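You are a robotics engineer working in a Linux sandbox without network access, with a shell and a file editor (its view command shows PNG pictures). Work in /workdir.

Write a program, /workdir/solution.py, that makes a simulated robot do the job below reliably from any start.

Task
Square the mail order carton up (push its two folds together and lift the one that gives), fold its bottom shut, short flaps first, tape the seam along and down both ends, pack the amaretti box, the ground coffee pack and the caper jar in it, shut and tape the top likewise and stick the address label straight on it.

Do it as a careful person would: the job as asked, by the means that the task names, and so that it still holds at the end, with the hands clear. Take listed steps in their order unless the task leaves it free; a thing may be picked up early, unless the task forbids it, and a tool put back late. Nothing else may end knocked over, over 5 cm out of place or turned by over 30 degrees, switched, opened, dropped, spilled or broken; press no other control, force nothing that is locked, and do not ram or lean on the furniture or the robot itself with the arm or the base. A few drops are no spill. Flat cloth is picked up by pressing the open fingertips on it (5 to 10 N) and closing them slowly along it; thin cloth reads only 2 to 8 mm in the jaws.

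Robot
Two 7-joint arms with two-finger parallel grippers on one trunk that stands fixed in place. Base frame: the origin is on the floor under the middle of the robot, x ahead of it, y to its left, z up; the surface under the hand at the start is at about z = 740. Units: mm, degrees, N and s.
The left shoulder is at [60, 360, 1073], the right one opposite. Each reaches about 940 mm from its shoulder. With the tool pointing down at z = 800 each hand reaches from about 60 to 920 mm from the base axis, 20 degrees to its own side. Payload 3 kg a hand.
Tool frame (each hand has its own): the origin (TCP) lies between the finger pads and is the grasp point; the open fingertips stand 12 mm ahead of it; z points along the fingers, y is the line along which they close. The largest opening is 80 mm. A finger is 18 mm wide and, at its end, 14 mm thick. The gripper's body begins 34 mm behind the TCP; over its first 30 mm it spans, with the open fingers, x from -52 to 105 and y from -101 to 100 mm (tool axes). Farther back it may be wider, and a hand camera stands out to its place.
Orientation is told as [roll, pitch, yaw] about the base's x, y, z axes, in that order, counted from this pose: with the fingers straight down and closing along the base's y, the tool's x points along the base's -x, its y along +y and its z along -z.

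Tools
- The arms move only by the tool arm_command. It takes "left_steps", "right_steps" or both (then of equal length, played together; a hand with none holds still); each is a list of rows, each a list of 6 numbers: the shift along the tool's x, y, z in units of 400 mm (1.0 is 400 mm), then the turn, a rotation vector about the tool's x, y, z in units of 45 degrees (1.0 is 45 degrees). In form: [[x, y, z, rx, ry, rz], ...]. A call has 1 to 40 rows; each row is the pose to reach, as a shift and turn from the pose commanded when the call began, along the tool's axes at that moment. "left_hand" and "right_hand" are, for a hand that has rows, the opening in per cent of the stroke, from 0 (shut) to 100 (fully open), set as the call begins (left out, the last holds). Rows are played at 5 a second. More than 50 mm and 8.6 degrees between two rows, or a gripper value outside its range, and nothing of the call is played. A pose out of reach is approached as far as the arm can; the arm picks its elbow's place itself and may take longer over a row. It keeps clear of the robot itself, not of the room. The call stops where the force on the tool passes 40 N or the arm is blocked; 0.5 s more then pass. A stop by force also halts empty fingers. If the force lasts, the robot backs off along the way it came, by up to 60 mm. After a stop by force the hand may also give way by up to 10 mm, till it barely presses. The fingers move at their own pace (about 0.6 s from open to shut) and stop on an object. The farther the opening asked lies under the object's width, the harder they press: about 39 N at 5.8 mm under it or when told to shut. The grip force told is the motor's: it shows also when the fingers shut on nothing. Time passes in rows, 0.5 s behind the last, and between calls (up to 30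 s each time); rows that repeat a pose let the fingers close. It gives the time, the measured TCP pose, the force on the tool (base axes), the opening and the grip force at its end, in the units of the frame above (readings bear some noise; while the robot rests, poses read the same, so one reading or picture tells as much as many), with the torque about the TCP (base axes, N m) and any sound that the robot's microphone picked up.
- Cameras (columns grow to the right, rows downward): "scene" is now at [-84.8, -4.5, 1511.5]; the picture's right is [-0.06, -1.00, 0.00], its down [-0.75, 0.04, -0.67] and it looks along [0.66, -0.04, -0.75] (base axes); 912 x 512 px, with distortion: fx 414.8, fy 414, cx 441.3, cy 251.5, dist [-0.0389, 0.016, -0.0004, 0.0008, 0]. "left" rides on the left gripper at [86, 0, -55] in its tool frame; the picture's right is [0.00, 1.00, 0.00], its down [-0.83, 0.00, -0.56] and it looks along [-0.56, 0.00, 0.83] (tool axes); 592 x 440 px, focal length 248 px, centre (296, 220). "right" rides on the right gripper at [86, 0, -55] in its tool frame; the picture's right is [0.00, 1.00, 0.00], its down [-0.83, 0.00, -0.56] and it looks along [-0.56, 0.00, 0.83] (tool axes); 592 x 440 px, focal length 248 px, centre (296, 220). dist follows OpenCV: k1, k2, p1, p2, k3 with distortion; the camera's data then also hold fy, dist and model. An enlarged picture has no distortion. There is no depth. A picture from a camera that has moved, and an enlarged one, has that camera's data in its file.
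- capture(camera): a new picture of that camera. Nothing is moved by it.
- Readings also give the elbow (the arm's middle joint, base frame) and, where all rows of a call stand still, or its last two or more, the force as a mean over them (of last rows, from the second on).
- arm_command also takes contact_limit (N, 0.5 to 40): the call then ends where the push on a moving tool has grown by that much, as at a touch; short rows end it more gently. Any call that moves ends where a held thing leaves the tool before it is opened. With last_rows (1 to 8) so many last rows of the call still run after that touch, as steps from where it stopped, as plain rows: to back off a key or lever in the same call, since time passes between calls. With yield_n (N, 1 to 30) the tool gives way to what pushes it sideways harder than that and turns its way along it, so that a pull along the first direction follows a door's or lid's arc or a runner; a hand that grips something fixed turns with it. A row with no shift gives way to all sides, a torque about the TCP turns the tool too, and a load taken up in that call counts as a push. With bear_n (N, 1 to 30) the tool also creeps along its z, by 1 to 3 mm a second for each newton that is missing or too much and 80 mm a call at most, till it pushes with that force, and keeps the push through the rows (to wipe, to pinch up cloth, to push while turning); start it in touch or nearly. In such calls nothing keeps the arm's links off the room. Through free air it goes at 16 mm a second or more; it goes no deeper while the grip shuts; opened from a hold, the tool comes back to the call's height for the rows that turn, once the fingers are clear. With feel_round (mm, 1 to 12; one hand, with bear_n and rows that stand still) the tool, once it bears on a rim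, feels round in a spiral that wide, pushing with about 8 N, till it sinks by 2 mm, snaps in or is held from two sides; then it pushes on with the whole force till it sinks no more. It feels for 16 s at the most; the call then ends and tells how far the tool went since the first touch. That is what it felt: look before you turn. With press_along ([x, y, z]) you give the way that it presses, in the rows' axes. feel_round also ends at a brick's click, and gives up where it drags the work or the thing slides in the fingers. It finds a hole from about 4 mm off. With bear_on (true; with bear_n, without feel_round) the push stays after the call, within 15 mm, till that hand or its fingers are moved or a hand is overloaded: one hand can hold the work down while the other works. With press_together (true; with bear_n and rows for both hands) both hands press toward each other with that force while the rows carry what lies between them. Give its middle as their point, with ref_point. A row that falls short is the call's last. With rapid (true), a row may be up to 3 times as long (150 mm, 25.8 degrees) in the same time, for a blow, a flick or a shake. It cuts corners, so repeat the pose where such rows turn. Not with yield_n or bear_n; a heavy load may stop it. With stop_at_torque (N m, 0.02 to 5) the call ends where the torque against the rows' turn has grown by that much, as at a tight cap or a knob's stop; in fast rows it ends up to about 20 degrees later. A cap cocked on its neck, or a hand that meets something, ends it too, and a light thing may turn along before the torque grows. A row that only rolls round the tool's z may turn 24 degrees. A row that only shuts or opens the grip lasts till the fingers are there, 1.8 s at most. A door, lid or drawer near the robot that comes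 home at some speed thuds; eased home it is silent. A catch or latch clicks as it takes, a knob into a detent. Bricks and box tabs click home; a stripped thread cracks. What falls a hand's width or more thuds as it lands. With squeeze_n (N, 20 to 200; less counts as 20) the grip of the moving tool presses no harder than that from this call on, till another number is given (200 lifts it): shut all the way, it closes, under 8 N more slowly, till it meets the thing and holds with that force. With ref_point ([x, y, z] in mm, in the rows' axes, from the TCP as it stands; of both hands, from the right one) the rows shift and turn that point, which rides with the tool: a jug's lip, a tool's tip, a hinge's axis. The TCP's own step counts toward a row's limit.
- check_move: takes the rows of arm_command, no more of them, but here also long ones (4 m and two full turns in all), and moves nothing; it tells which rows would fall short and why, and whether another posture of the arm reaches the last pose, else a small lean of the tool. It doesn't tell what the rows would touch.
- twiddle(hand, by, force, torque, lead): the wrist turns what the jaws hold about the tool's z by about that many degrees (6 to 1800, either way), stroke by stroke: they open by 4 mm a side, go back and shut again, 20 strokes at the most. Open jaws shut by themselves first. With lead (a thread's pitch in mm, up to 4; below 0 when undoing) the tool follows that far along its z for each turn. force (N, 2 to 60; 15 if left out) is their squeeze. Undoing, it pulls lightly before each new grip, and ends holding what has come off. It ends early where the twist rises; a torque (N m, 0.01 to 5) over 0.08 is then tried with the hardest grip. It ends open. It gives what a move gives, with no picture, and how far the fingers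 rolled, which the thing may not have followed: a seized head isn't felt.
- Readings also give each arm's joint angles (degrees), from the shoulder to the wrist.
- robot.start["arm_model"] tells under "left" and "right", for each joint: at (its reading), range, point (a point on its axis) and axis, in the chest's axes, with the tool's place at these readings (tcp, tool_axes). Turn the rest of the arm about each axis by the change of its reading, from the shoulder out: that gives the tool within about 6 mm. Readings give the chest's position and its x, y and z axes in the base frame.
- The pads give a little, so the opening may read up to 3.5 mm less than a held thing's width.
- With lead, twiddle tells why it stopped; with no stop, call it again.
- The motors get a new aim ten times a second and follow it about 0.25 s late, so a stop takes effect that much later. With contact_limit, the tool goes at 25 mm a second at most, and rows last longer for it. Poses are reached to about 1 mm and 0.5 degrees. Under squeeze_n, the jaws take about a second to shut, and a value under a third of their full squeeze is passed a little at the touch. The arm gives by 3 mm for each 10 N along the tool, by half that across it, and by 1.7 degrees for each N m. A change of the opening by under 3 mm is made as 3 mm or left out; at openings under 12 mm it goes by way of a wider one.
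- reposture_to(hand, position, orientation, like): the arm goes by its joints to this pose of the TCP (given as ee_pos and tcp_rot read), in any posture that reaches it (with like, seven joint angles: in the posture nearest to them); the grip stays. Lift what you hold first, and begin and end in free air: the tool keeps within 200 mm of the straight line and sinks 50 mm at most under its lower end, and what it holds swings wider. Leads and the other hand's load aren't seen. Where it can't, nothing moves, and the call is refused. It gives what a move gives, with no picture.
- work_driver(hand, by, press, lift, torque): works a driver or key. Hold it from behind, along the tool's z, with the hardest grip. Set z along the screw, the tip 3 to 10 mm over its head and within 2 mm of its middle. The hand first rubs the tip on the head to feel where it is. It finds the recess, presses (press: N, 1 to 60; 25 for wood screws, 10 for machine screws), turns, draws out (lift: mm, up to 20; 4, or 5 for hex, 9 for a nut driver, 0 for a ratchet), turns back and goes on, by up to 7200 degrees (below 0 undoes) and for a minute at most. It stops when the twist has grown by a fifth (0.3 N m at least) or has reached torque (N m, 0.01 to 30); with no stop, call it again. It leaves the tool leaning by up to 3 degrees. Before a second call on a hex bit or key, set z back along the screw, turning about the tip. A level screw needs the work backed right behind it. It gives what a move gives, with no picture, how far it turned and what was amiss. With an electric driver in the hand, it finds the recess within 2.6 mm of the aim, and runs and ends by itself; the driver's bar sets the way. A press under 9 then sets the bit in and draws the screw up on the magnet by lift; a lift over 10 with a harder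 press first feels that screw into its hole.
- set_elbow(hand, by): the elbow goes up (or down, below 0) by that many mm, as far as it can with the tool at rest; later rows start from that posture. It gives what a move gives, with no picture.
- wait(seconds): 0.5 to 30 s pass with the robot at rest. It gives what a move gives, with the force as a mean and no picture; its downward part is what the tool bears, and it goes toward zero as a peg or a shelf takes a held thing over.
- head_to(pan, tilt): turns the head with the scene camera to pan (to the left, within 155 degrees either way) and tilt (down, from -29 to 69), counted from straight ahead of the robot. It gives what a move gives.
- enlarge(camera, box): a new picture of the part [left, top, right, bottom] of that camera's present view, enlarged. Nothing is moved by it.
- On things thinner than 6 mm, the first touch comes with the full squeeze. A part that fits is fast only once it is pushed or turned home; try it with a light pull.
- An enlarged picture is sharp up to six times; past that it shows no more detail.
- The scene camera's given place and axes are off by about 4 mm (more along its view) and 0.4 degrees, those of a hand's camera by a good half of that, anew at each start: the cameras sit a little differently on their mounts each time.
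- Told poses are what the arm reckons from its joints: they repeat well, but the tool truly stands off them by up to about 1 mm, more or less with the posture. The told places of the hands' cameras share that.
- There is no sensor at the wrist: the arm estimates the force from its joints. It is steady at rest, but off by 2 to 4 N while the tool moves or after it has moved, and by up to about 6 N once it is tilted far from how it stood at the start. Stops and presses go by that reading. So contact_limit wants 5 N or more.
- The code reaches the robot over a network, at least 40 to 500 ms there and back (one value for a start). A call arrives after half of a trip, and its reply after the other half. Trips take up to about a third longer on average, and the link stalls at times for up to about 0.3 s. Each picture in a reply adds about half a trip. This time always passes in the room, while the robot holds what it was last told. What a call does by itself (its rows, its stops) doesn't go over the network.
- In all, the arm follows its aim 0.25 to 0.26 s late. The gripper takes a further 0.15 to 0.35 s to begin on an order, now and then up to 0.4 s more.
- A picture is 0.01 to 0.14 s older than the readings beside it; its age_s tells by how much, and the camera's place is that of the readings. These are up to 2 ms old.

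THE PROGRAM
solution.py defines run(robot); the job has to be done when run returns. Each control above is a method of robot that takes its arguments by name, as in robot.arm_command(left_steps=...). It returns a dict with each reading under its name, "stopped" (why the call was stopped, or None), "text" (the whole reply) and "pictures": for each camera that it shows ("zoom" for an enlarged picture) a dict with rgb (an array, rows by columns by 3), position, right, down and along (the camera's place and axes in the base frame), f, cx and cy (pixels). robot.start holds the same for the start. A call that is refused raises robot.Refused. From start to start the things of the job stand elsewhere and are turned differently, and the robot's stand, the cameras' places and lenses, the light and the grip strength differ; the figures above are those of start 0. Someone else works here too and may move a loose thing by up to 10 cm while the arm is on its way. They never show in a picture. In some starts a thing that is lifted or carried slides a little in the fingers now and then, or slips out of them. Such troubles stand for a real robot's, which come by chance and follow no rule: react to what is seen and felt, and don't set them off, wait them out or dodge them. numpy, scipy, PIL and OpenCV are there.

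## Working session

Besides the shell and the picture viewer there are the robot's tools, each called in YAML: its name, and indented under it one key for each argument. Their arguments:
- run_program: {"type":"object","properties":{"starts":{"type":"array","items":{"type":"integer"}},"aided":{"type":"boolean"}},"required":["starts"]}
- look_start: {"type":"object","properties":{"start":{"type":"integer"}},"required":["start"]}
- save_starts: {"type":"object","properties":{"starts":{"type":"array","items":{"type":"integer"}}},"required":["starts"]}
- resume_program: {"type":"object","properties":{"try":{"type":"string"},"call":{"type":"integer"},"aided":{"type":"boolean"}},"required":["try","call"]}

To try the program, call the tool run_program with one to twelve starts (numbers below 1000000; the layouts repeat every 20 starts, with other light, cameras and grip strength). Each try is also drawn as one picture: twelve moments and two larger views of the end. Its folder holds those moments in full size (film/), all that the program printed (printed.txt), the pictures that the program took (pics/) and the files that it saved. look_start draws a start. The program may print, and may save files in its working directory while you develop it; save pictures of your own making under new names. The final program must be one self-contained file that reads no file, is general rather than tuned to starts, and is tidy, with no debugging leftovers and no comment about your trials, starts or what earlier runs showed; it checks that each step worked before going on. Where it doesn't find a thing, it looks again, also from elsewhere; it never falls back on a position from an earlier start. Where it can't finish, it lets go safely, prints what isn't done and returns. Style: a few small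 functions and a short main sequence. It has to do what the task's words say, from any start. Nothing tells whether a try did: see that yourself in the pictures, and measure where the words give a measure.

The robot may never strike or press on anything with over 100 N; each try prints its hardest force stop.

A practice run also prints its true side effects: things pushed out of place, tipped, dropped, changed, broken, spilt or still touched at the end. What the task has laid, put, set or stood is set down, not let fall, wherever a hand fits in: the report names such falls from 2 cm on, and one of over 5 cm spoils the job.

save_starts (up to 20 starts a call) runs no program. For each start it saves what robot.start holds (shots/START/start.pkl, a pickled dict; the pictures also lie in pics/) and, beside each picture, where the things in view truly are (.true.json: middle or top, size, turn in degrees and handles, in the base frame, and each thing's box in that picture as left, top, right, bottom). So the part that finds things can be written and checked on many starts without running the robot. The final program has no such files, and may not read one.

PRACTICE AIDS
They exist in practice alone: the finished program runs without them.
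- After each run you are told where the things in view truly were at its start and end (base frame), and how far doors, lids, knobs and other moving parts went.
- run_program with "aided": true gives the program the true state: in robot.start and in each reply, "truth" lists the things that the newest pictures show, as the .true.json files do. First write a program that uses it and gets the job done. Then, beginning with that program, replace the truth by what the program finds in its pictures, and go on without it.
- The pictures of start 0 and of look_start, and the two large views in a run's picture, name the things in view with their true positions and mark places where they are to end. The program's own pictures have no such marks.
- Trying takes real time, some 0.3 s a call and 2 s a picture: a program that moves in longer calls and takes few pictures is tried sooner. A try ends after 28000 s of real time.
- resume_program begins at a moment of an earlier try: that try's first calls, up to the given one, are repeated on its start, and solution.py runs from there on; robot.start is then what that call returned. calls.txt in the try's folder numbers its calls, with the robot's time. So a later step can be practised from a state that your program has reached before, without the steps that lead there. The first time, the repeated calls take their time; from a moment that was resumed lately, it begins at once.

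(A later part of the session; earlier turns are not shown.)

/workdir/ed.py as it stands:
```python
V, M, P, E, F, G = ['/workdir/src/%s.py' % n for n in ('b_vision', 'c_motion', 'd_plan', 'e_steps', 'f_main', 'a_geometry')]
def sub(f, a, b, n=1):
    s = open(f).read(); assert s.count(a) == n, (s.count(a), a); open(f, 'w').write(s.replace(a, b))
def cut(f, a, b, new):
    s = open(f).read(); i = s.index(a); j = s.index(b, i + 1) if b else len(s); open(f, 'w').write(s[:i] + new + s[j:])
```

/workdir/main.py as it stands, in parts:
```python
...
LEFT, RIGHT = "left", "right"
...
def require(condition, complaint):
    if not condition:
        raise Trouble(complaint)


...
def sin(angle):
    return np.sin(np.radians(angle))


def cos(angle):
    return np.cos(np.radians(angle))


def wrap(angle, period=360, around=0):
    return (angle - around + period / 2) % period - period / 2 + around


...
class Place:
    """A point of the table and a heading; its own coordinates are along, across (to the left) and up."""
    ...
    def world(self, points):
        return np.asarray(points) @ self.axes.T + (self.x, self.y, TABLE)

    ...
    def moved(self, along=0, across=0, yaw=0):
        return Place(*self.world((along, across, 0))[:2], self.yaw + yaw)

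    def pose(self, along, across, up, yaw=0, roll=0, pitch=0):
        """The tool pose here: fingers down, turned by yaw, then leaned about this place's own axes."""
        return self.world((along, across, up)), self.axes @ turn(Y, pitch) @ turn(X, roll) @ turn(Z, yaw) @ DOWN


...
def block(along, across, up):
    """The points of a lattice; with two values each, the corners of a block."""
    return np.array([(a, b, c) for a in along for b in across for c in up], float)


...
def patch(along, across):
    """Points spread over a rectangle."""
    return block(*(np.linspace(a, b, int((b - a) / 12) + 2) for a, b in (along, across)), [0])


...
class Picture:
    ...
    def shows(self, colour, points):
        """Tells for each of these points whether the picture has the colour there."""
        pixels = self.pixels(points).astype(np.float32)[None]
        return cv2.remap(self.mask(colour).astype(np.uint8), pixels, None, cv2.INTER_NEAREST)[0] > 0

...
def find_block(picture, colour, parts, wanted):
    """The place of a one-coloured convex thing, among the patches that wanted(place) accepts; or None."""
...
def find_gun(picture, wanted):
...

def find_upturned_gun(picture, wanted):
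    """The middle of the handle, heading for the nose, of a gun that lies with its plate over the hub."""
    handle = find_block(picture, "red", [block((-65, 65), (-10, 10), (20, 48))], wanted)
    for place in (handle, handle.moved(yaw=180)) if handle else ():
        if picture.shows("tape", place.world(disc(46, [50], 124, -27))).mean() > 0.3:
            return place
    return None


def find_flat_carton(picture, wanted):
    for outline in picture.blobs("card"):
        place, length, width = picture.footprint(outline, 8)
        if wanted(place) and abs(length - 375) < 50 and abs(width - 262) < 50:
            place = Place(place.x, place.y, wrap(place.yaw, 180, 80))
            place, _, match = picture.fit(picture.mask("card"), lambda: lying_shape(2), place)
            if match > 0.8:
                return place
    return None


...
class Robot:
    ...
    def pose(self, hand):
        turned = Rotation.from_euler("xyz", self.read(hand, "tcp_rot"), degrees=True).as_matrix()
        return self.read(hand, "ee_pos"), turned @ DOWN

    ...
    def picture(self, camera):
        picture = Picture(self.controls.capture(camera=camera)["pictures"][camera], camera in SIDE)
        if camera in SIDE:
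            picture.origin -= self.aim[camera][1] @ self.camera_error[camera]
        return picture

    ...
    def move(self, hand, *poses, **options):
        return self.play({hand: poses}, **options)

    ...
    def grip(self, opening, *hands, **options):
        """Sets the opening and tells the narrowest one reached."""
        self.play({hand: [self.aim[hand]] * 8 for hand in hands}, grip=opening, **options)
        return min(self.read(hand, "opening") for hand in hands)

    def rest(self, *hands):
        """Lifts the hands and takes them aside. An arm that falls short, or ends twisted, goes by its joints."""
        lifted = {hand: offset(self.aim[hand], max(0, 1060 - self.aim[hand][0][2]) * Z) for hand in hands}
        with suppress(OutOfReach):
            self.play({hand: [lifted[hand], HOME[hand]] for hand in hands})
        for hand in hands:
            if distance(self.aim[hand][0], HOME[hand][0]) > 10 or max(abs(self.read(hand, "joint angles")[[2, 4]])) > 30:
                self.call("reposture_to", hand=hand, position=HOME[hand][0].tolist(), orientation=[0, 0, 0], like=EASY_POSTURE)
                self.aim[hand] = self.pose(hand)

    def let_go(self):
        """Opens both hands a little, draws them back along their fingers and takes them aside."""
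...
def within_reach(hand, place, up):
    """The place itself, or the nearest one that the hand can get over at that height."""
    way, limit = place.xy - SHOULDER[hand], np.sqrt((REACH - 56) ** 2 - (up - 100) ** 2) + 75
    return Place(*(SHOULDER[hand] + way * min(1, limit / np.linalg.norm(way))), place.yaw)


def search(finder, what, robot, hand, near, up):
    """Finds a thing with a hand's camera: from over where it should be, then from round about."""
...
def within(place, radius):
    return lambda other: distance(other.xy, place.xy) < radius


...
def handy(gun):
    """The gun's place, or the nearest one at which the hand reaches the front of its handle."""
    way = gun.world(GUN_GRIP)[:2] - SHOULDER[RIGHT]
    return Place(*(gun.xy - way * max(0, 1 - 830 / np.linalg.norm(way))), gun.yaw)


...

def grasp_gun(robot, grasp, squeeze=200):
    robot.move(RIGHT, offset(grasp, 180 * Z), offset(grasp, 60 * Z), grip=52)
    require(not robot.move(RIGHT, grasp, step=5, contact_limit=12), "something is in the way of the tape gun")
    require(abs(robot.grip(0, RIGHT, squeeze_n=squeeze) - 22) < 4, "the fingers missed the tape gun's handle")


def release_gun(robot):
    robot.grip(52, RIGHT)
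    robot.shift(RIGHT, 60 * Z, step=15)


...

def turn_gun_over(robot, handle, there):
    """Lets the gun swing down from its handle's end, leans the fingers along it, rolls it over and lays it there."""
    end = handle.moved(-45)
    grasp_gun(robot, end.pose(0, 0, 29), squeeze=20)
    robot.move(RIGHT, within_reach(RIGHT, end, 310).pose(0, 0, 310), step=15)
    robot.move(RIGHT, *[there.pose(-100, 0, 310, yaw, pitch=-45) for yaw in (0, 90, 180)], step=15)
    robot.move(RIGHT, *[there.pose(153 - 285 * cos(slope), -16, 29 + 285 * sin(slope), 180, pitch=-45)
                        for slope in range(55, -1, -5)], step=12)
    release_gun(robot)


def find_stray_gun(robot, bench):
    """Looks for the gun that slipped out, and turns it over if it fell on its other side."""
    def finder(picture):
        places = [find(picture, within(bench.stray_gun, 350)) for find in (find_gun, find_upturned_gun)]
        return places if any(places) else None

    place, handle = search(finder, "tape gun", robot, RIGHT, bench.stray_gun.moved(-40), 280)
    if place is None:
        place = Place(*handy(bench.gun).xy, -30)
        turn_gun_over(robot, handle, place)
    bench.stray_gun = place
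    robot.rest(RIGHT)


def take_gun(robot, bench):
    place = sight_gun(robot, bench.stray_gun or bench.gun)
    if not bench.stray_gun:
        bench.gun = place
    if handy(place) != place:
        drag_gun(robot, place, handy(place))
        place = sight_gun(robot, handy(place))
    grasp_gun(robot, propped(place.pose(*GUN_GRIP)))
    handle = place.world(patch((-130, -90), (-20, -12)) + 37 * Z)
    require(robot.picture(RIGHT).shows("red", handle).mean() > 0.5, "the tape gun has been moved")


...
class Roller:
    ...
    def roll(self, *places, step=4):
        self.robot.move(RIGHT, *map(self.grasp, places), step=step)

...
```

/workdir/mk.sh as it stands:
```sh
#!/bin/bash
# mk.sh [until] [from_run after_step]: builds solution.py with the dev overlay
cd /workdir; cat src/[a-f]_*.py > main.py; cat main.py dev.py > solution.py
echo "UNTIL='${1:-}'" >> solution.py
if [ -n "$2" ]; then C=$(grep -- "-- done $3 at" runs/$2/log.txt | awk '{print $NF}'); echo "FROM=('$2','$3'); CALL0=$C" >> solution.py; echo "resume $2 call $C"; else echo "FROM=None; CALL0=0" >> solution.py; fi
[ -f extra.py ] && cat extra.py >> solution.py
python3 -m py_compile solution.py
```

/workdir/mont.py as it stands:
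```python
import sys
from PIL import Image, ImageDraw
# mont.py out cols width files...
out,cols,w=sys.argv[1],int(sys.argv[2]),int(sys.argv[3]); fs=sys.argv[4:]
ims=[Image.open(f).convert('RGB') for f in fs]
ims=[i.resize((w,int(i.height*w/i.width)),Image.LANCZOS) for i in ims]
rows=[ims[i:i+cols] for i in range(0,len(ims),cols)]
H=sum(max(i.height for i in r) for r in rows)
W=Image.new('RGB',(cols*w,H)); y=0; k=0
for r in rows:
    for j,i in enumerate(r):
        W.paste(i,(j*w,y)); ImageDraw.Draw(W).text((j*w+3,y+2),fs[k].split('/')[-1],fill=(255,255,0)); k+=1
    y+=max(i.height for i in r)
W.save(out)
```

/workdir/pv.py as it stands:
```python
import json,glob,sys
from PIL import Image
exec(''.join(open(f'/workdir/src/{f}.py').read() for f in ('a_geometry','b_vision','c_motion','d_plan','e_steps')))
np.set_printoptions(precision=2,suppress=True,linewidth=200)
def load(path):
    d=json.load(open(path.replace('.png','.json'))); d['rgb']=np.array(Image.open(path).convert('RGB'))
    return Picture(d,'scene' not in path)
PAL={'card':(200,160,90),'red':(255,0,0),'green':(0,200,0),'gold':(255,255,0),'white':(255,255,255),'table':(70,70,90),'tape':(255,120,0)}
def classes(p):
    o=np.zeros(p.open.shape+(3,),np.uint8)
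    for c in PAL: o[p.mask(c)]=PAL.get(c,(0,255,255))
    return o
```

```bash
cd /workdir && grep -v "^  File\|^    " runs/077_start26/log.txt | sed 's/  */ /g; s/\[ /[/g; s/ \]/]/g; s/\. / /g' | cut -c1-170 | sed -n '4,62p'; ls runs/077_start26/*scene.png
```

```text
 saw carton (556.0 -167.8 13.5) [91.2 90 42.6] match 0.97
[334] slide_carton:1365 t=719 l p[522.7 -25.5 979.7] r[0 -25 -76] F[0.7 -1.5 -0.8] T[12 0 0] o79.4 g0 e1371 | r p[589.9 -309.4 980.7] r[0 -25 104] F[-0.4 2.7 0.5] T[-31 0
[335] slide_carton:1366 t=722 l p[530.5 -59.7 839.8] r[0 -25 -76] F[-0.2 -0.6 -0.2] T[-2 -5 -7] o79.4 g0 e1302 | r p[580.5 -275.6 841.1] r[0 -25 104] F[0 0.4 -1.1] T[-10 
[336] slide_carton:1367 t=725 l p[504.8 -68.5 844.9] r[0 -25 -66] F[0.4 -1.5 -0.9] T[26 7 -1] o79.4 g0 e1313 | r p[593.8 -270.9 846.] r[0 -25 114] F[-1 0.5 -0.1] T[-8 -7 
[337] slide_carton:1368 t=727 l p[490.8 -36.4 980.] r[0 -25 -66] F[1.9 0.1 -0.7] T[-10 15 -11] o79.4 g0 e1377 | r p[608.6 -303 980.2] r[0 -25 114] F[0 2.1 -0.9] T[-21 4 1
[338] rest:483 t=730 l p[449.4 420.1 1100.7] r[0 0 0] F[-0.2 -1.6 0.8] T[30 2 -12] o79.4 g0 e1390 [-6 -28 -3 143 -2 66 -7] 
[339] search:566 t=735 r p[717.7 -619.8 1020.4] r[0 0 2] F[-0.3 0.2 0.8] T[-4 -1 7] o80.2 g0 e1296 
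[340] picture right I[548.0, -170.0, 748.0] 22.0 
 saw tape gun (757.9 -619.5 1.5) err -0.1 -1.5 -0.5 match 0.64
[341] mv:1597 t=737 r p[626 -640.1 830.5] r[0 0 2] F[-0.2 0.2 -0.3] T[-5 3 3] o52.1 g0 e1283 
[342] mv:1597 t=740 r p[625.6 -639.5 770.1] r[0 0 2] F[-0.4 0.2 2.2] T[-2 4 8] o52.1 g0 e1251 
[343] grasp_gun:1072 t=743 r p[625.6 -639.3 770.1] r[0 0 2] F[0.3 0.2 1.8] T[-12 23 14] o22.0 g18 e1250 
[344] mv:1595 t=748 r p[627.2 -639.2 1050.7] r[0 1 2] F[0.3 0.7 -4.2] T[-16 30 -1] o22.0 g18 e1352 
[345] picture scene I[548.0, -170.0, 748.0] 22.0 gun[660.0, -621.0, 914.0] y1 t73 h[633.0, -639.0, 1003.0]
[346] mv:1595 t=750 r p[640.9 -637 1049.2] r[0 -44 10] F[-1.3 0.2 -6.7] T[-45 -23 -3] o22.0 g19 e1375 
[347] picture scene I[548.0, -170.0, 748.0] 22.0 gun[667.0, -616.0, 903.0] y9 t75 h[647.0, -636.0, 993.0]
[348] mv:1595 t=754 r p[640.6 -636.3 1049.7] r[-44 0 100] F[-1.1 0.7 -5.4] T[3 12 1] o22.4 g19 e1375 
[349] picture scene I[548.0, -170.0, 748.0] 22.0 gun[730.0, -685.0, 938.0] y-20 t105 h[679.0, -660.0, 1014.0]
[350] mv:1595 t=758 r p[640.5 -637.7 1050.5] r[0 45 -170] F[-2.2 0.7 -5.3] T[-15 -13 3] o22.0 g18 e1309 
[351] picture scene I[548.0, -170.0, 748.0] 22.0 gun[682.0, -647.0, 904.0] y12 t101 h[662.0, -634.0, 996.0]
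[352] mv:1595 t=760 r p[731.3 -636.9 1002.4] r[0 45 -170] F[-2.4 0.4 -2.] T[9 -31 7] o22.0 g18 e1242 
[353] mv:1595 t=762 r p[711.4 -640.5 988.6] r[0 45 -170] F[-2.1 0.7 -2.5] T[11 -53 -8] o22.0 g19 e1236 
[354] mv:1595 t=763 r p[694.2 -644 970.7] r[0 45 -170] F[-1.3 0.7 -2.7] T[6 -43 -6] o22.0 g19 e1234 
[355] mv:1595 t=764 r p[677.1 -646.3 952.4] r[0 45 -170] F[-0.7 0.1 -1.9] T[4 -33 5] o22.0 g18 e1227 
[356] mv:1595 t=765 r p[662.6 -648.8 932.7] r[0 44 -170] F[-1.6 1.1 -2.6] T[3 -39 1] o22.0 g18 e1225 
[357] mv:1595 t=766 r p[648.7 -652.3 911.6] r[0 45 -170] F[-1.4 -1.4 -2.5] T[22 -43 17] o22.0 g19 e1218 
[358] mv:1595 t=768 r p[637.4 -653.8 889.5] r[0 45 -170] F[-2.7 -0.1 -2.8] T[14 -41 11] o22.0 g18 e1213 
[359] mv:1595 t=769 r p[627.7 -655.3 867.1] r[0 45 -170] F[-0.3 0.9 -1.9] T[-2 -26 -11] o22.0 g18 e1206 
[360] mv:1595 t=770 r p[620.7 -656.4 843.3] r[0 45 -170] F[-2.8 0.5 -1.1] T[7 -27 7] o22.0 g18 e1198 
[361] mv:1595 t=771 r p[614.9 -657.7 819.] r[0 45 -170] F[-1.7 -1.2 -1.4] T[23 -23 9] o22.0 g19 e1188 
[362] mv:1595 t=772 r p[611.6 -658.8 794.7] r[0 45 -170] F[-2.2 -0.8 -1.3] T[11 -31 13] o22.0 g19 e1175 
[363] mv:1595 t=774 r p[610.5 -658.8 769.2] r[0 45 -170] F[-2.5 0.1 -1.4] T[4 -44 3] o22.0 g19 e1163 
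[364] release_gun:1076 t=776 r p[610.6 -658.8 769.5] r[0 45 -170] F[-2 0.4 -1.8] T[-18 -36 5] o52.1 g0 e1164 
[365] mv:1595 t=778 r p[610.7 -659.3 830.] r[0 45 -170] F[-1.4 2.2 -1.9] T[-24 -35 -10] o52.1 g0 e1192 
[366] picture scene bw=92 I[548.0, -170.0, 748.0] 22.0 
[367] rest:483 t=786 r p[451.5 -560.2 1100.9] r[0 0 0] F[-0.6 0.5 0.7] T[2 -11 -6] o52.1 g0 e1357 [-145 36 126 134 -30 73 -2] 
[368] rest-REPOSTURE:486 t=791 r p[449.8 -559.9 1099.3] r[0 0 0] F[0.4 -0.1 1.3] T[8 2 6] o52.1 g0 e1391 [3 -23 -27 136 -12 65 -18] 
[369] picture scene btf=47 ltf=88 I[548.0, -170.0, 748.0] 22.0 
-- done turn_carton_askew at call 369
== tape_top
[370] search:566 t=793 r p[677.8 -620.9 1019.7] r[0 0 1] F[-2.5 1 0.7] T[-13 -21 0] o52.1 g0 e1322 
[371] picture right btf=47 I[548.0, -170.0, 748.0] 22.0 
 shows tape 0.38 (9)
 saw tape gun (668.6 -646.9 10.3) err -89.4 0.1 -0.7 match 0.89
[372] grasp_gun:1070 t=795 r p[623.3 -653.9 829.6] r[0 0 10] F[0.2 -0.4 1.2] T[9 5 -1] o52.1 g0 e1279 
[373] grasp_gun:1071 t=798 r p[623.6 -654.2 768.8] r[0 0 10] F[0.3 0 1.9] T[-6 2 2] o52.1 g0 e1245 
[374] grasp_gun:1072 t=802 r p[623.5 -654.3 769.] r[0 0 10] F[0.4 -0.8 1.3] T[-6 5 -8] o22.0 g18 e1246 
[375] turn_gun_over:1091 t=806 r p[624.2 -655 1049.1] r[0 0 10] F[0 1.2 -4.3] T[-7 18 2] o22.0 g18 e1348 
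[376] turn_gun_over:1092 t=814 r p[670 -568.9 1049.2] r[-1 45 150] F[0.1 -1.2 -3.7] T[-8 17 4] o22.0 g18 e1373 
[377] turn_gun_over:1093 t=820 r p[674.7 -589.4 925.9] r[0 45 150] F[-1.5 -0.2 0.7] T[1 -11 10] o9.5 g0 e1319 
Traceback (most recent call last):
<run_path>.Trouble: the arm was stopped: stopped in row 23 (right hand): the held thing left the tool; the commanded pose is now the measured one

[378] picture scene btf=47 bw=92 ltf=88 I[548.0, -170.0, 748.0] 22.0 gun[682.0, -664.0, 790.0] y-109 t90 h[712.0, -575.0, 775.0]
runs/077_start26/p345_scene.png
runs/077_start26/p347_scene.png
runs/077_start26/p349_scene.png
runs/077_start26/p351_scene.png
runs/077_start26/p366_scene.png
runs/077_start26/p369_scene.png
runs/077_start26/p378_scene.png
```

```bash
cd /workdir && cat > /tmp/e2.py <<'E'
from ed import *
cut(V, 'def find_upturned_gun', 'def find_flat_carton', '''def find_gun_handle(picture, wanted):
    """The middle of the handle, heading for the roll, on whichever side the gun lies."""
    handle = find_block(picture, "red", [block((-65, 65), (-12, 12), (20, 48))], wanted)
    if handle is None:
        return None
    ends = handle, handle.moved(yaw=180)
    shares = [picture.shows("tape", end.world(patch((70, 180), (-80, 80)) + 50 * Z)).mean() for end in ends]
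    return ends[np.argmax(shares)] if max(shares) > 0.08 else None


''')
cut(E, 'def turn_gun_over', 'def take_gun', '''def tip_gun_flat(robot, handle):
    """Draws the fingertips across the roll, where they meet it only if the gun stands on its edge."""
    robot.move(RIGHT, handle.pose(124, -75, 200), handle.pose(124, -75, 130), grip=0)
    robot.move(RIGHT, handle.pose(124, -75, 90), handle.pose(124, 25, 90), handle.pose(124, 25, 130), step=6)


def turn_gun_over(robot, handle, there):
    """Lets the gun hang from its handle's end, rolls it over about the leaning fingers and lays it there."""
    def over(nose, slope):
        return there.pose(nose - 285 * cos(slope), -16, 29 + 285 * sin(slope), yaw=180, pitch=-30)

    end = handle.moved(-45)
    grasp_gun(robot, end.pose(0, 0, 29), squeeze=20)
    robot.move(RIGHT, within_reach(RIGHT, end, 330).pose(0, 0, 330), step=15)
    robot.move(RIGHT, *[there.pose(-80, -16, 330, yaw, pitch=-30) for yaw in (0, 90, 180)], step=15)
    robot.move(RIGHT, *[over(-30, slope) for slope in range(80, 34, -5)], over(153, 0), step=8)
    release_gun(robot)


def right_stray_gun(robot, bench):
    """Looks for the gun that slipped out, and brings it onto its plate if it lies otherwise."""
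    def finder(picture):
        places = [find(picture, within(bench.stray_gun, 350)) for find in (find_gun, find_gun_handle)]
        return places if any(places) else None

    for tipped in (False, True):
        place, handle = search(finder, "tape gun", robot, RIGHT, bench.stray_gun.moved(-40), 280)
        bench.stray_gun = place or handle
        if place:
            break
        if tipped:
            bench.stray_gun = Place(*handy(bench.gun).xy, -30)
            turn_gun_over(robot, handle, bench.stray_gun)
        else:
            tip_gun_flat(robot, handle)
    robot.rest(RIGHT)


''')
sub(E, "        find_stray_gun(robot, bench)", "        right_stray_gun(robot, bench)")
E
python3 /tmp/e2.py; python3 - <<'E'
from pv import *
for f in ['074_start28/p%d'%c for c in (392,394,396,398,400)]+['077_start26/p371','077_start26/p340']:
    p=load('runs/%s_right.png'%f)
    w=within(Place(714,-639),350)
    print(f,find_gun(p,w) is not None,find_gun_handle(p,w))
E
cat > extra.py <<'E'
RETRY = False
CALL0 = 378
_t = tape_top
def tape_top(robot, bench):
    bench.stray_gun = Place(675, -589); robot.let_go(); _t(robot, bench)
STEPS = STEPS[:13] + (tape_top,) + STEPS[14:]
E
./mk.sh stick_label 077_start26 turn_carton_askew; tail -3 runs/077_start26/calls.txt; head -3 runs/077_start26/calls.txt
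```

```text
074_start28/p392 False Place(x=np.float64(654.826171875), y=np.float64(-716.9871826171875), yaw=np.float64(39.37139434814452))
074_start28/p394 False Place(x=np.float64(652.537841796875), y=np.float64(-716.6019897460938), yaw=np.float64(36.17877349853515))
074_start28/p396 False Place(x=np.float64(658.381103515625), y=np.float64(-711.7394409179688), yaw=np.float64(39.10362701416017))
074_start28/p398 False Place(x=np.float64(654.9828491210938), y=np.float64(-719.4407348632812), yaw=np.float64(38.4298080444336))
074_start28/p400 False Place(x=np.float64(642.95166015625), y=np.float64(-725.889892578125), yaw=np.float64(37.95795440673828))
077_start26/p371 False Place(x=np.float64(671.9660034179688), y=np.float64(-643.3418579101562), yaw=np.float64(9.993547058105463))
077_start26/p340 True Place(x=np.float64(673.9857177734375), y=np.float64(-635.0066528320312), yaw=np.float64(1.3291399955749483))
resume 077_start26 call 369
376 813.8 s arm_command
377 820.3 s arm_command
378 820.4 s capture
1 2.5 s arm_command
2 3.7 s head_to
3 3.8 s capture
```

```bash
cd /workdir && python3 - <<'E'
from ed import *
cut(E, '''    robot.move(RIGHT, handle.pose(124, -75, 200)''', '''

def turn_gun_over''', '''    with suppress(OutOfReach):
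        robot.move(RIGHT, handle.pose(105, -75, 200), handle.pose(105, -75, 130), grip=0)
        robot.move(RIGHT, handle.pose(105, -75, 90), handle.pose(105, 25, 90), handle.pose(105, 25, 130), step=6)
''')
E
./mk.sh stick_label 077_start26 turn_carton_askew
```

```text
resume 077_start26 call 369
```

resume_program:
  try: "077_start26"
  call: 378
  aided: true

```text
start 26: the program ran to its end; ended at 848 s after 13 calls; force stops 1, the hardest at 46 N; side effects: ground coffee pack was let fall 3 cm into its place; picture: runs/078_start26/film.png
truly, at the start (base frame, mm): mail order carton middle [618.0, -215.0, 742.0], turned -107.0 degrees; amaretti box middle [522.0, 37.0, 765.0], turned -124.0 degrees; mail order carton inside top [570.0, -200.0, 818.0], turned -107.0 degrees; ground coffee pack middle [553.0, 217.0, 762.0], turned -10.0 degrees; caper jar middle [698.0, 210.0, 770.0], turned -43.0 degrees; address label middle [755.0, 39.0, 815.0], turned -96.0 degrees; mail order carton back bottom flap middle [484.0, -331.0, 751.0], turned to 0.0 degrees (shut 90.0, open 0.0); mail order carton right bottom flap middle [478.0, -366.0, 744.0], turned to -0.0 degrees (shut 90.0, open 0.0); mail order carton back wall middle [574.0, -358.0, 751.0], turned to 178.0 degrees (shut 90.0, open 0.0); mail order carton front bottom flap middle [528.0, -188.0, 742.0], turned to 0.0 degrees (shut 90.0, open 0.0); mail order carton left bottom flap middle [542.0, -155.0, 748.0], turned to 0.0 degrees (shut 90.0, open 0.0); label feeder middle [781.0, 36.0, 777.0], turned -96.0 degrees; mail order carton left wall middle [628.0, -181.0, 748.0], turned to 2.0 degrees (shut 90.0, open 0.0); mail order carton back top flap middle [664.0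, -386.0, 751.0], turned to 0.0 degrees (shut 90.0, open 0.0); mail order carton front top flap middle [707.0, -242.0, 742.0], turned to 0.0 degrees (shut 90.0, open 0.0); mail order carton left top flap middle [714.0, -207.0, 748.0], turned to 0.0 degrees (shut 90.0, open 0.0)
truly, at the end (base frame, mm): mail order carton middle [520.0, -99.0, 797.0], turned 22.0 degrees; caper jar middle [577.0, -210.0, 773.0], turned -68.0 degrees; address label middle [755.0, 39.0, 815.0], turned -96.0 degrees; red tape gun middle [709.0, -655.0, 789.0], turned -115.0 degrees; carton leaflet middle [876.0, -297.0, 873.0], turned -87.0 degrees; mail order carton back wall middle [583.0, -239.0, 797.0], turned to 92.5 degrees (shut 90.0, open 0.0)
truly, parts that move: mail order carton back bottom flap turns from 90 (shut) to 0 (open) degrees: 0 at the start, 0 to 90 on the way, 90 at the end; mail order carton right bottom flap turns from 90 (shut) to 0 (open) degrees: -0 at the start, -0 to 89.7 on the way, 89.7 at the end; mail order carton back wall turns from 90 (shut) to 0 (open) degrees: 178 at the start, 92.5 to 178 on the way, 92.5 at the end; mail order carton front bottom flap turns from 90 (shut) to 0 (open) degrees: 0 at the start, 0 to 90 on the way, 90 at the end; mail order carton left bottom flap turns from 90 (shut) to 0 (open) degrees: 0 at the start, 0 to 0 on the way, 0 at the end; mail order carton left wall turns from 90 (shut) to 0 (open) degrees: 2 at the start, 2 to 87.5 on the way, 87.5 at the end; mail order carton back top flap turns from 90 (shut) to 0 (open) degrees: 0 at the start, 0 to 47.2 on the way, 47.1 at the end; mail order carton front top flap turns from 90 (shut) to 0 (open) degrees: 0 at the start, 0 to 37.5 on the way, 37.4 at the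 end
FAILED in tape_top call 390 Trouble('the arm was stopped: stopped in row 6 (right hand): the force on the tool passed its limit at 46 N (the readings are from after the stop); the commanded pose is now the measured one')
clock 848.0 real 19 s
```

```bash
cd /workdir && grep -v "^  File\|^    " runs/078_start26/log.txt | sed 's/  */ /g; s/\[ /[/g; s/ \]/]/g; s/\. / /g' | cut -c1-170 | sed -n '2,20p'; python3 mont.py v/m.png 2 600 runs/078_start26/p*_right.png runs/078_start26/p*scene.png
```

```text
!! TROUBLE NoneType: None
[379] picture scene bbf=90 btf=47 bw=92 ltf=88 gun[705.0, -653.0, 789.0] y-114 t90 h[743.0, -567.0, 772.0]
[380] let_go:494 t=824 l p[449.3 419.8 1100.5] r[0 0 0] F[0.6 0.7 0.4] T[17 4 -7] o79.4 g0 e1390 
[381] let_go:495 t=826 l p[449.3 419.9 1161.1] r[0 0 0] F[1 -0.3 0.] T[20 5 1] o79.4 g0 e1388 
[382] let_go:494 t=828 r p[668.9 -586.5 915.] r[0 45 150] F[-2.3 -1 -0.4] T[-3 -37 20] o12.2 g0 e1317 
[383] let_go:495 t=830 r p[641.1 -570.9 961.3] r[0 45 150] F[-1.6 -1.4 -0.8] T[-8 -25 21] o12.2 g0 e1353 
[384] rest:484 t=832 l p[449.6 419.9 1100.] r[0 0 0] F[0.6 0 1.7] T[14 4 -17] o79.4 g0 e1389 [-6 -28 -3 143 -2 66 -7] 
[385] rest:484 t=838 r p[450 -560.7 1100.3] r[0 0 0] F[-0.5 0.7 0.1] T[-2 -1 4] o12.2 g0 e1385 [-68 -26 37 135 16 66 -41] 
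[386] rest-REPOSTURE:487 t=840 r p[450.1 -560 1099.9] r[0 0 0] F[-1 0.5 1.2] T[-7 -2 11] o12.2 g0 e1392 [3 -23 -27 136 -11 65 -18] 
[387] search:567 t=842 r p[634.9 -588.3 1019.6] r[0 0 0] F[-1 0.5 0.7] T[-10 -8 17] o12.2 g0 e1354 
[388] picture right btf=47 bw=92 gun[705.0, -653.0, 789.0] y-114 t90 h[743.0, -567.0, 772.0]
 shows tape 0.04 (6)
 shows tape 0.33 (55)
 saw tape gun (742.1 -576.8 261.7) err 37.1 76.2 15.7 match 0.85
[389] tip_gun_flat:1091 t=846 r p[651.4 -669.3 869.7] r[0 0 -98] F[-1.2 -0.5 0.3] T[5 -20 5] o0.0 g14 e1266 
[390] tip_gun_flat:1092 t=848 r p[654.7 -672 867.6] r[1 -1 -98] F[-3.4 -0.4 6.3] T[-13 -15 2] o0.0 g0 e1265 
Traceback (most recent call last):
<run_path>.Trouble: the arm was stopped: stopped in row 6 (right hand): the force on the tool passed its limit at 46 N (the readings are from after the stop); the command
```

View /workdir/v/m.png

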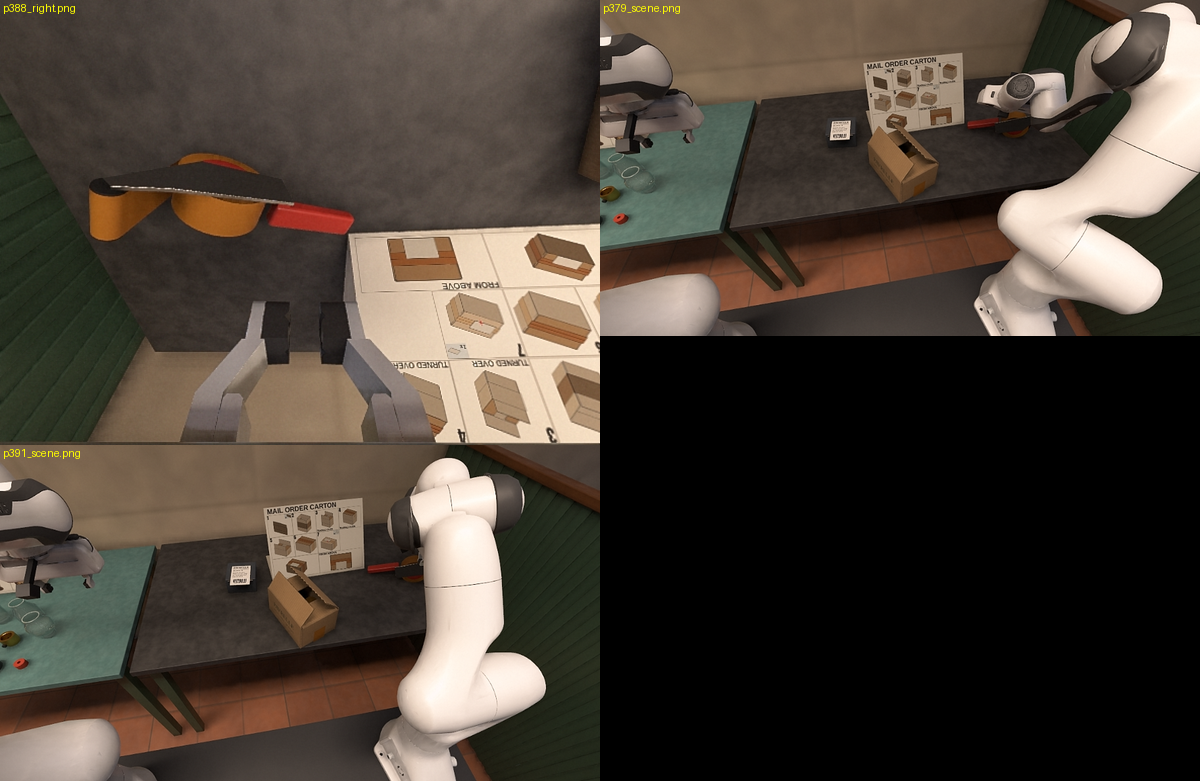

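```bash
cd /workdir && python3 - <<'E'
from ed import *
cut(E, '''    with suppress(OutOfReach):
        robot.move(RIGHT, handle.pose(105''', '''

def turn_gun_over''', '''    roll = Place(*handle.moved(105).xy, wrap(handle.yaw + 90, 180))
    with suppress(OutOfReach):
        robot.move(RIGHT, roll.pose(-115, 0, 230), roll.pose(-115, 0, 180), grip=0)
        robot.move(RIGHT, roll.pose(-115, 0, 90), roll.pose(25, 0, 90), roll.pose(0, 0, 150), step=8)
''')
E
./mk.sh stick_label 077_start26 turn_carton_askew
```

```text
resume 077_start26 call 369
```

resume_program:
  try: "077_start26"
  call: 378
  aided: true

```text
start 26: the program ran to its end; ended at 865 s after 23 calls; force stops 0; side effects: ground coffee pack was let fall 3 cm into its place; picture: runs/079_start26/film.png
truly, at the start (base frame, mm): mail order carton middle [618.0, -215.0, 742.0], turned -107.0 degrees; amaretti box middle [522.0, 37.0, 765.0], turned -124.0 degrees; mail order carton inside top [570.0, -200.0, 818.0], turned -107.0 degrees; ground coffee pack middle [553.0, 217.0, 762.0], turned -10.0 degrees; caper jar middle [698.0, 210.0, 770.0], turned -43.0 degrees; address label middle [755.0, 39.0, 815.0], turned -96.0 degrees; mail order carton back bottom flap middle [484.0, -331.0, 751.0], turned to 0.0 degrees (shut 90.0, open 0.0); mail order carton right bottom flap middle [478.0, -366.0, 744.0], turned to -0.0 degrees (shut 90.0, open 0.0); mail order carton back wall middle [574.0, -358.0, 751.0], turned to 178.0 degrees (shut 90.0, open 0.0); mail order carton front bottom flap middle [528.0, -188.0, 742.0], turned to 0.0 degrees (shut 90.0, open 0.0); mail order carton left bottom flap middle [542.0, -155.0, 748.0], turned to 0.0 degrees (shut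 90.0, open 0.0); label feeder middle [781.0, 36.0, 777.0], turned -96.0 degrees; mail order carton left wall middle [628.0, -181.0, 748.0], turned to 2.0 degrees (shut 90.0, open 0.0); mail order carton back top flap middle [664.0, -386.0, 751.0], turned to 0.0 degrees (shut 90.0, open 0.0); mail order carton front top flap middle [707.0, -242.0, 742.0], turned to 0.0 degrees (shut 90.0, open 0.0); mail order carton left top flap middle [714.0, -207.0, 748.0], turned to 0.0 degrees (shut 90.0, open 0.0)
truly, at the end (base frame, mm): mail order carton middle [520.0, -99.0, 797.0], turned 22.0 degrees; caper jar middle [577.0, -210.0, 773.0], turned -68.0 degrees; address label middle [755.0, 39.0, 815.0], turned -96.0 degrees; red tape gun middle [788.0, -657.0, 789.0], turned -81.0 degrees; carton leaflet middle [880.0, -296.0, 873.0], turned -86.0 degrees; mail order carton back wall middle [583.0, -239.0, 797.0], turned to 92.5 degrees (shut 90.0, open 0.0); mail order carton back top flap middle [572.0, -213.0, 879.0], turned to 47.1 degrees (shut 90.0, open 0.0); mail order carton right top flap middle [620.0, -143.0, 850.0], turned to 88.6 degrees (shut 90.0, open 0.0); mail order carton right wall middle [655.0, -128.0, 797.0], turned to 87.5 degrees (shut 90.0, open 0.0); mail order carton right bottom flap middle [620.0, -143.0, 745.0], turned to 89.7 degrees (shut 90.0, open 0.0); mail order carton left top flap middle [482.0, -195.0, 850.0], turned to 88.4 degrees (shut 90.0, open 0.0); mail order carton left wall middle [447.0, -210.0, 797.0], turned to 87.5 degrees (shut 90.0, open 0.0)
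truly, parts that move: mail order carton back bottom flap turns from 90 (shut) to 0 (open) degrees: 0 at the start, 0 to 0 on the way, 0 at the end; mail order carton right bottom flap turns from 90 (shut) to 0 (open) degrees: -0 at the start, -0 to 89.7 on the way, 89.7 at the end; mail order carton back wall turns from 90 (shut) to 0 (open) degrees: 178 at the start, 92.5 to 178 on the way, 92.5 at the end; mail order carton front bottom flap turns from 90 (shut) to 0 (open) degrees: 0 at the start, 0 to 0 on the way, 0 at the end; mail order carton left bottom flap turns from 90 (shut) to 0 (open) degrees: 0 at the start, 0 to 0 on the way, 0 at the end; mail order carton left wall turns from 90 (shut) to 0 (open) degrees: 2 at the start, 2 to 87.5 on the way, 87.5 at the end; mail order carton back top flap turns from 90 (shut) to 0 (open) degrees: 0 at the start, 0 to 47.1 on the way, 47.1 at the end; mail order carton front top flap turns from 90 (shut) to 0 (open) degrees: 0 at the start, 0 to 37.4 on the way, 37.4 at the end
FAILED in tape_top call 400 Trouble('something is in the way of the tape gun')
clock 865.1 real 26 s
```

```bash
cd /workdir && python3 - <<'E'
from ed import *
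cut(E, 'def tip_gun_flat', 'def take_gun', '''def turn_gun_over(robot, end, there):
    """Lets the gun hang from its handle's end, rolls it over about the leaning fingers and lays it there."""
    def over(nose, slope):
        return there.pose(nose - 285 * cos(slope), -16, 29 + 285 * sin(slope), yaw=180, pitch=-30)

    robot.move(RIGHT, within_reach(RIGHT, end, 330).pose(0, 0, 330), step=15)
    robot.move(RIGHT, *[there.pose(-80, -16, 330, yaw, pitch=-30) for yaw in (0, 90, 180)], step=15)
    robot.move(RIGHT, *[over(-30, slope) for slope in range(80, 34, -5)], over(153, 0), step=8)


def right_stray_gun(robot, bench):
    """Looks for the gun that slipped out. It is tipped over if it stands on edge, and turned if its plate is up."""
    def finder(picture):
        places = [find(picture, within(bench.stray_gun, 350)) for find in (find_gun, find_gun_handle)]
        return places if any(places) else None

    for _ in range(3):
        for _ in range(2):  # the second look is along the handle, which may slope
            place, handle = search(finder, "tape gun", robot, RIGHT, bench.stray_gun.moved(-40), 280)
            bench.stray_gun = place or handle
            if place:
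                return
        end = handle.moved(-45)
        if grasp_gun(robot, end.pose(0, 0, 23), squeeze=20) > 25:
            robot.move(RIGHT, end.pose(0, 0, 65), end.pose(0, 0, 65, roll=40), step=6)
        else:
            bench.stray_gun = Place(*handy(bench.gun).xy, -30)
            turn_gun_over(robot, end, bench.stray_gun)
        release_gun(robot)
        robot.rest(RIGHT)


''')
sub(E, '''def grasp_gun(robot, grasp, squeeze=200):
''', '''def grasp_gun(robot, grasp, squeeze=200):
    """Tells how thick the handle is between the fingers."""
''')
sub(E, '''    require(abs(robot.grip(0, RIGHT, squeeze_n=squeeze) - 22) < 4, "the fingers missed the tape gun's handle")
''', '''    thickness = robot.grip(0, RIGHT, squeeze_n=squeeze)
    require(18 < thickness < 36, "the fingers missed the tape gun's handle")
    return thickness
''')
E
./mk.sh stick_label 077_start26 turn_carton_askew
```

```text
resume 077_start26 call 369
```

resume_program:
  try: "077_start26"
  call: 378
  aided: true

```text
start 26: the program ran to its end; ended at 916 s after 45 calls; force stops 0; side effects: parcel back top is still touched; parcel front top is still touched; ground coffee pack was let fall 3 cm into its place; picture: runs/080_start26/film.png
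truly, at the start (base frame, mm): mail order carton middle [618.0, -215.0, 742.0], turned -107.0 degrees; amaretti box middle [522.0, 37.0, 765.0], turned -124.0 degrees; mail order carton inside top [570.0, -200.0, 818.0], turned -107.0 degrees; ground coffee pack middle [553.0, 217.0, 762.0], turned -10.0 degrees; caper jar middle [698.0, 210.0, 770.0], turned -43.0 degrees; address label middle [755.0, 39.0, 815.0], turned -96.0 degrees; mail order carton back bottom flap middle [484.0, -331.0, 751.0], turned to 0.0 degrees (shut 90.0, open 0.0); mail order carton right bottom flap middle [478.0, -366.0, 744.0], turned to -0.0 degrees (shut 90.0, open 0.0); mail order carton back wall middle [574.0, -358.0, 751.0], turned to 178.0 degrees (shut 90.0, open 0.0); mail order carton front bottom flap middle [528.0, -188.0, 742.0], turned to 0.0 degrees (shut 90.0, open 0.0); mail order carton left bottom flap middle [542.0, -155.0, 748.0], turned to 0.0 degrees (shut 90.0, open 0.0); label feeder middle [781.0, 36.0, 777.0], turned -96.0 degrees; mail order carton left wall middle [628.0, -181.0, 748.0], turned to 2.0 degrees (shut 90.0, open 0.0); mail order carton back top flap middle [664.0, -386.0, 751.0], turned to 0.0 degrees (shut 90.0, open 0.0); mail order carton front top flap middle [707.0, -242.0, 742.0], turned to 0.0 degrees (shut 90.0, open 0.0); mail order carton left top flap middle [714.0, -207.0, 748.0], turned to 0.0 degrees (shut 90.0, open 0.0)
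truly, at the end (base frame, mm): mail order carton middle [519.0, -100.0, 797.0], turned 22.0 degrees; address label middle [755.0, 39.0, 815.0], turned -96.0 degrees; mail order carton left top flap middle [482.0, -196.0, 849.0], turned to 89.7 degrees (shut 90.0, open 0.0); mail order carton front top flap middle [534.0, -136.0, 853.0], turned to 90.0 degrees (shut 90.0, open 0.0); mail order carton left wall middle [448.0, -212.0, 797.0], turned to 87.5 degrees (shut 90.0, open 0.0); mail order carton back top flap middle [569.0, -205.0, 853.0], turned to 90.0 degrees (shut 90.0, open 0.0); red tape gun middle [671.0, -644.0, 769.0], turned -137.0 degrees; mail order carton right wall middle [655.0, -128.0, 797.0], turned to 87.5 degrees (shut 90.0, open 0.0); carton leaflet middle [876.0, -297.0, 873.0], turned -87.0 degrees; label feeder middle [781.0, 36.0, 777.0], turned -96.0 degrees
truly, parts that move: mail order carton back bottom flap turns from 90 (shut) to 0 (open) degrees: 0 at the start, 0 to 90 on the way, 90 at the end; mail order carton right bottom flap turns from 90 (shut) to 0 (open) degrees: -0 at the start, -0 to 89.7 on the way, 89.7 at the end; mail order carton back wall turns from 90 (shut) to 0 (open) degrees: 178 at the start, 92.5 to 178 on the way, 92.5 at the end; mail order carton front bottom flap turns from 90 (shut) to 0 (open) degrees: 0 at the start, 0 to 90 on the way, 90 at the end; mail order carton left bottom flap turns from 90 (shut) to 0 (open) degrees: 0 at the start, 0 to 0 on the way, 0 at the end; mail order carton left wall turns from 90 (shut) to 0 (open) degrees: 2 at the start, 2 to 87.5 on the way, 87.5 at the end; mail order carton back top flap turns from 90 (shut) to 0 (open) degrees: 0 at the start, 0 to 90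 on the way, 90 at the end; mail order carton front top flap turns from 90 (shut) to 0 (open) degrees: 0 at the start, 0 to 90 on the way, 90 at the end
FAILED in tape_top call 422 OutOfReach('a pose is out of reach')
clock 916.1 real 86 s
```

```bash
cd /workdir && grep -v "^  File\|^    " runs/080_start26/log.txt | sed 's/  */ /g; s/\[ /[/g; s/ \]/]/g; s/\. / /g' | cut -c1-150 | sed -n '11,70p' | grep -v "shows\|hold_long"
```

```text
[387] search:567 t=842 r p[634.5 -589.2 1020.4] r[0 0 0] F[-0.9 0.7 1.5] T[-8 -3 0] o12.2 g0 e1354 
[388] picture right btf=47 bw=92 gun[705.0, -653.0, 789.0] y-114 t90 h[743.0, -567.0, 772.0]
 saw tape gun (742.2 -577.6 261.7) err 37.2 75.4 15.7 match 0.85
[389] search:567 t=846 r p[748.4 -538.6 1019.6] r[0 0 -99] F[-0.8 0.4 1.] T[-5 -5 7] o12.2 g0 e1283 
[390] picture right btf=47 bw=92 rtf=88 gun[705.0, -653.0, 789.0] y-114 t90 h[743.0, -567.0, 772.0]
[391] search:567 t=848 r p[761 -450.2 1020.4] r[0 0 -99] F[-1.6 0.6 0.4] T[-14 -17 10] o12.2 g0 e1289 
[392] picture right btf=47 bw=92 ftf=37 ltf=88 rbf=89 rtf=88 rw=87 gun[705.0, -653.0, 789.0] y-114 t90 h[743.0, -567.0, 772.0]
[393] search:567 t=850 r p[809.6 -541.9 1020.5] r[0 0 -99] F[-0.8 -1.8 0.8] T[13 -4 10] o12.2 g0 e1212 
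[394] picture right btf=47 bw=92 gun[705.0, -653.0, 789.0] y-114 t90 h[743.0, -567.0, 772.0]
[395] search:567 t=852 r p[641.6 -521.5 1020.6] r[0 0 -99] F[0 0.5 1.5] T[-4 3 1] o12.2 g0 e1358 
[396] picture right btf=47 bw=92 ftf=37 ltf=88 lw=87 rtf=88 gun[705.0, -653.0, 789.0] y-114 t90 h[743.0, -567.0, 772.0]
 saw tape gun (738.8 -574.6 253.8) err 33.8 78.4 7.8 match 0.83
[397] grasp_gun:1072 t=855 r p[752.6 -531.5 824.1] r[0 0 -106] F[-0.6 0.1 0.8] T[-14 -11 15] o52.1 g0 e1211 
[398] grasp_gun:1073 t=858 r p[752.3 -532 763.4] r[0 0 -106] F[-0.3 -0.9 -0.9] T[20 1 18] o52.1 g0 e1175 
[399] grasp_gun:1074 t=861 r p[752.3 -532 763.6] r[0 0 -106] F[-1.3 -0.9 0.1] T[16 -14 -2] o35.7 g17 e1175 
[400] right_stray_gun:1115 t=867 r p[752.2 -531.9 805.5] r[40 0 -106] F[-1.2 -1.5 -0.1] T[-2 -31 26] o33.8 g18 e1214 
[401] release_gun:1080 t=869 r p[751.7 -531.6 804.9] r[40 0 -106] F[-1.6 -0.1 -0.8] T[-17 -25 10] o52.1 g0 e1214 
[402] release_gun:1081 t=871 r p[751.7 -531.7 864.5] r[40 0 -106] F[0 0.5 -1.] T[-13 -12 1] o52.1 g0 e1259 
[403] rest:484 t=877 r p[450.7 -559.6 1100.] r[0 0 0] F[-0.2 0.6 1.6] T[-4 -2 -7] o52.1 g0 e1363 [32 -34 -51 134 -28 71 -4] 
[404] rest-REPOSTURE:487 t=878 r p[450.5 -559.8 1100.3] r[0 0 0] F[-0.5 0.3 1.3] T[0 1 5] o52.1 g0 e1392 [3 -23 -27 135 -11 66 -18] 
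[405] search:567 t=882 r p[749.7 -535.7 1019.4] r[0 0 -106] F[-1 -0.3 -0.5] T[13 -2 13] o52.1 g0 e1291 
[406] picture right btf=47 bw=92 rtf=88 
 saw tape gun (640.9 -709.5 60.4) err -30.1 -65.5 17.4 match 0.93
[407] search:567 t=886 r p[499.4 -192.3 1135.8] r[0 0 24] F[0 -1.2 0.3] T[12 6 13] o52.1 g0 e1398 
[408] picture right bbf=90 btf=47 bw=92 fbf=90 ftf=37 ltf=88 lw=87 rbf=89 rtf=88 rw=87 C[551 -169 797.] yaw 21.5 
 saw carton (550.0 -169.0 22.8) [91.8 90 41.2] match 0.97
[409] rest:484 t=889 r p[449.6 -560 1099.9] r[0 0 0] F[-1.3 2.6 0.1] T[-32 -15 -1] o52.1 g0 e1390 [8 -24 -32 135 -13 66 -16] 
[410] rest-REPOSTURE:487 t=890 r p[450.5 -559.6 1100.2] r[0 0 0] F[-0.6 -0.2 0.2] T[-5 -5 4] o52.1 g0 e1392 [3 -23 -27 135 -11 66 -18] 
[419] picture right btf=90 bw=92 ftf=90 ltf=89 lw=87 rbf=89 rtf=89 rw=87 C[551.5 -170 797.] yaw 22.1 
 held at (555.8 -166.0 21.8) match 0.92
[420] search:567 t=909 r p[621 -744.6 1019.9] r[0 0 61] F[-1 1.5 0.2] T[-17 -11 5] o52.1 g0 e1310 
[421] picture right btf=90 bw=92 ftf=90 ltf=89 lw=87 rbf=89 rtf=89 rw=87 C[551.5 -170 797.] yaw 22.1 
 saw tape gun (671.4 -645.9 -135.0) err 0.4 -1.9 2.0 match 0.53
[422] grasp_gun:1072 t=916 r p[687.5 -607.4 936.8] r[1 -18 -137] F[-0.7 -1.1 1.3] T[14 -14 10] o52.1 g0 e1130 
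Traceback (most recent call last):
<run_path>.OutOfReach: a pose is out of reach

[423] picture scene btf=90 bw=92 ftf=90 ltf=89 lw=87 rw=87 C[551.5 -170 797.] yaw 22.1 
```

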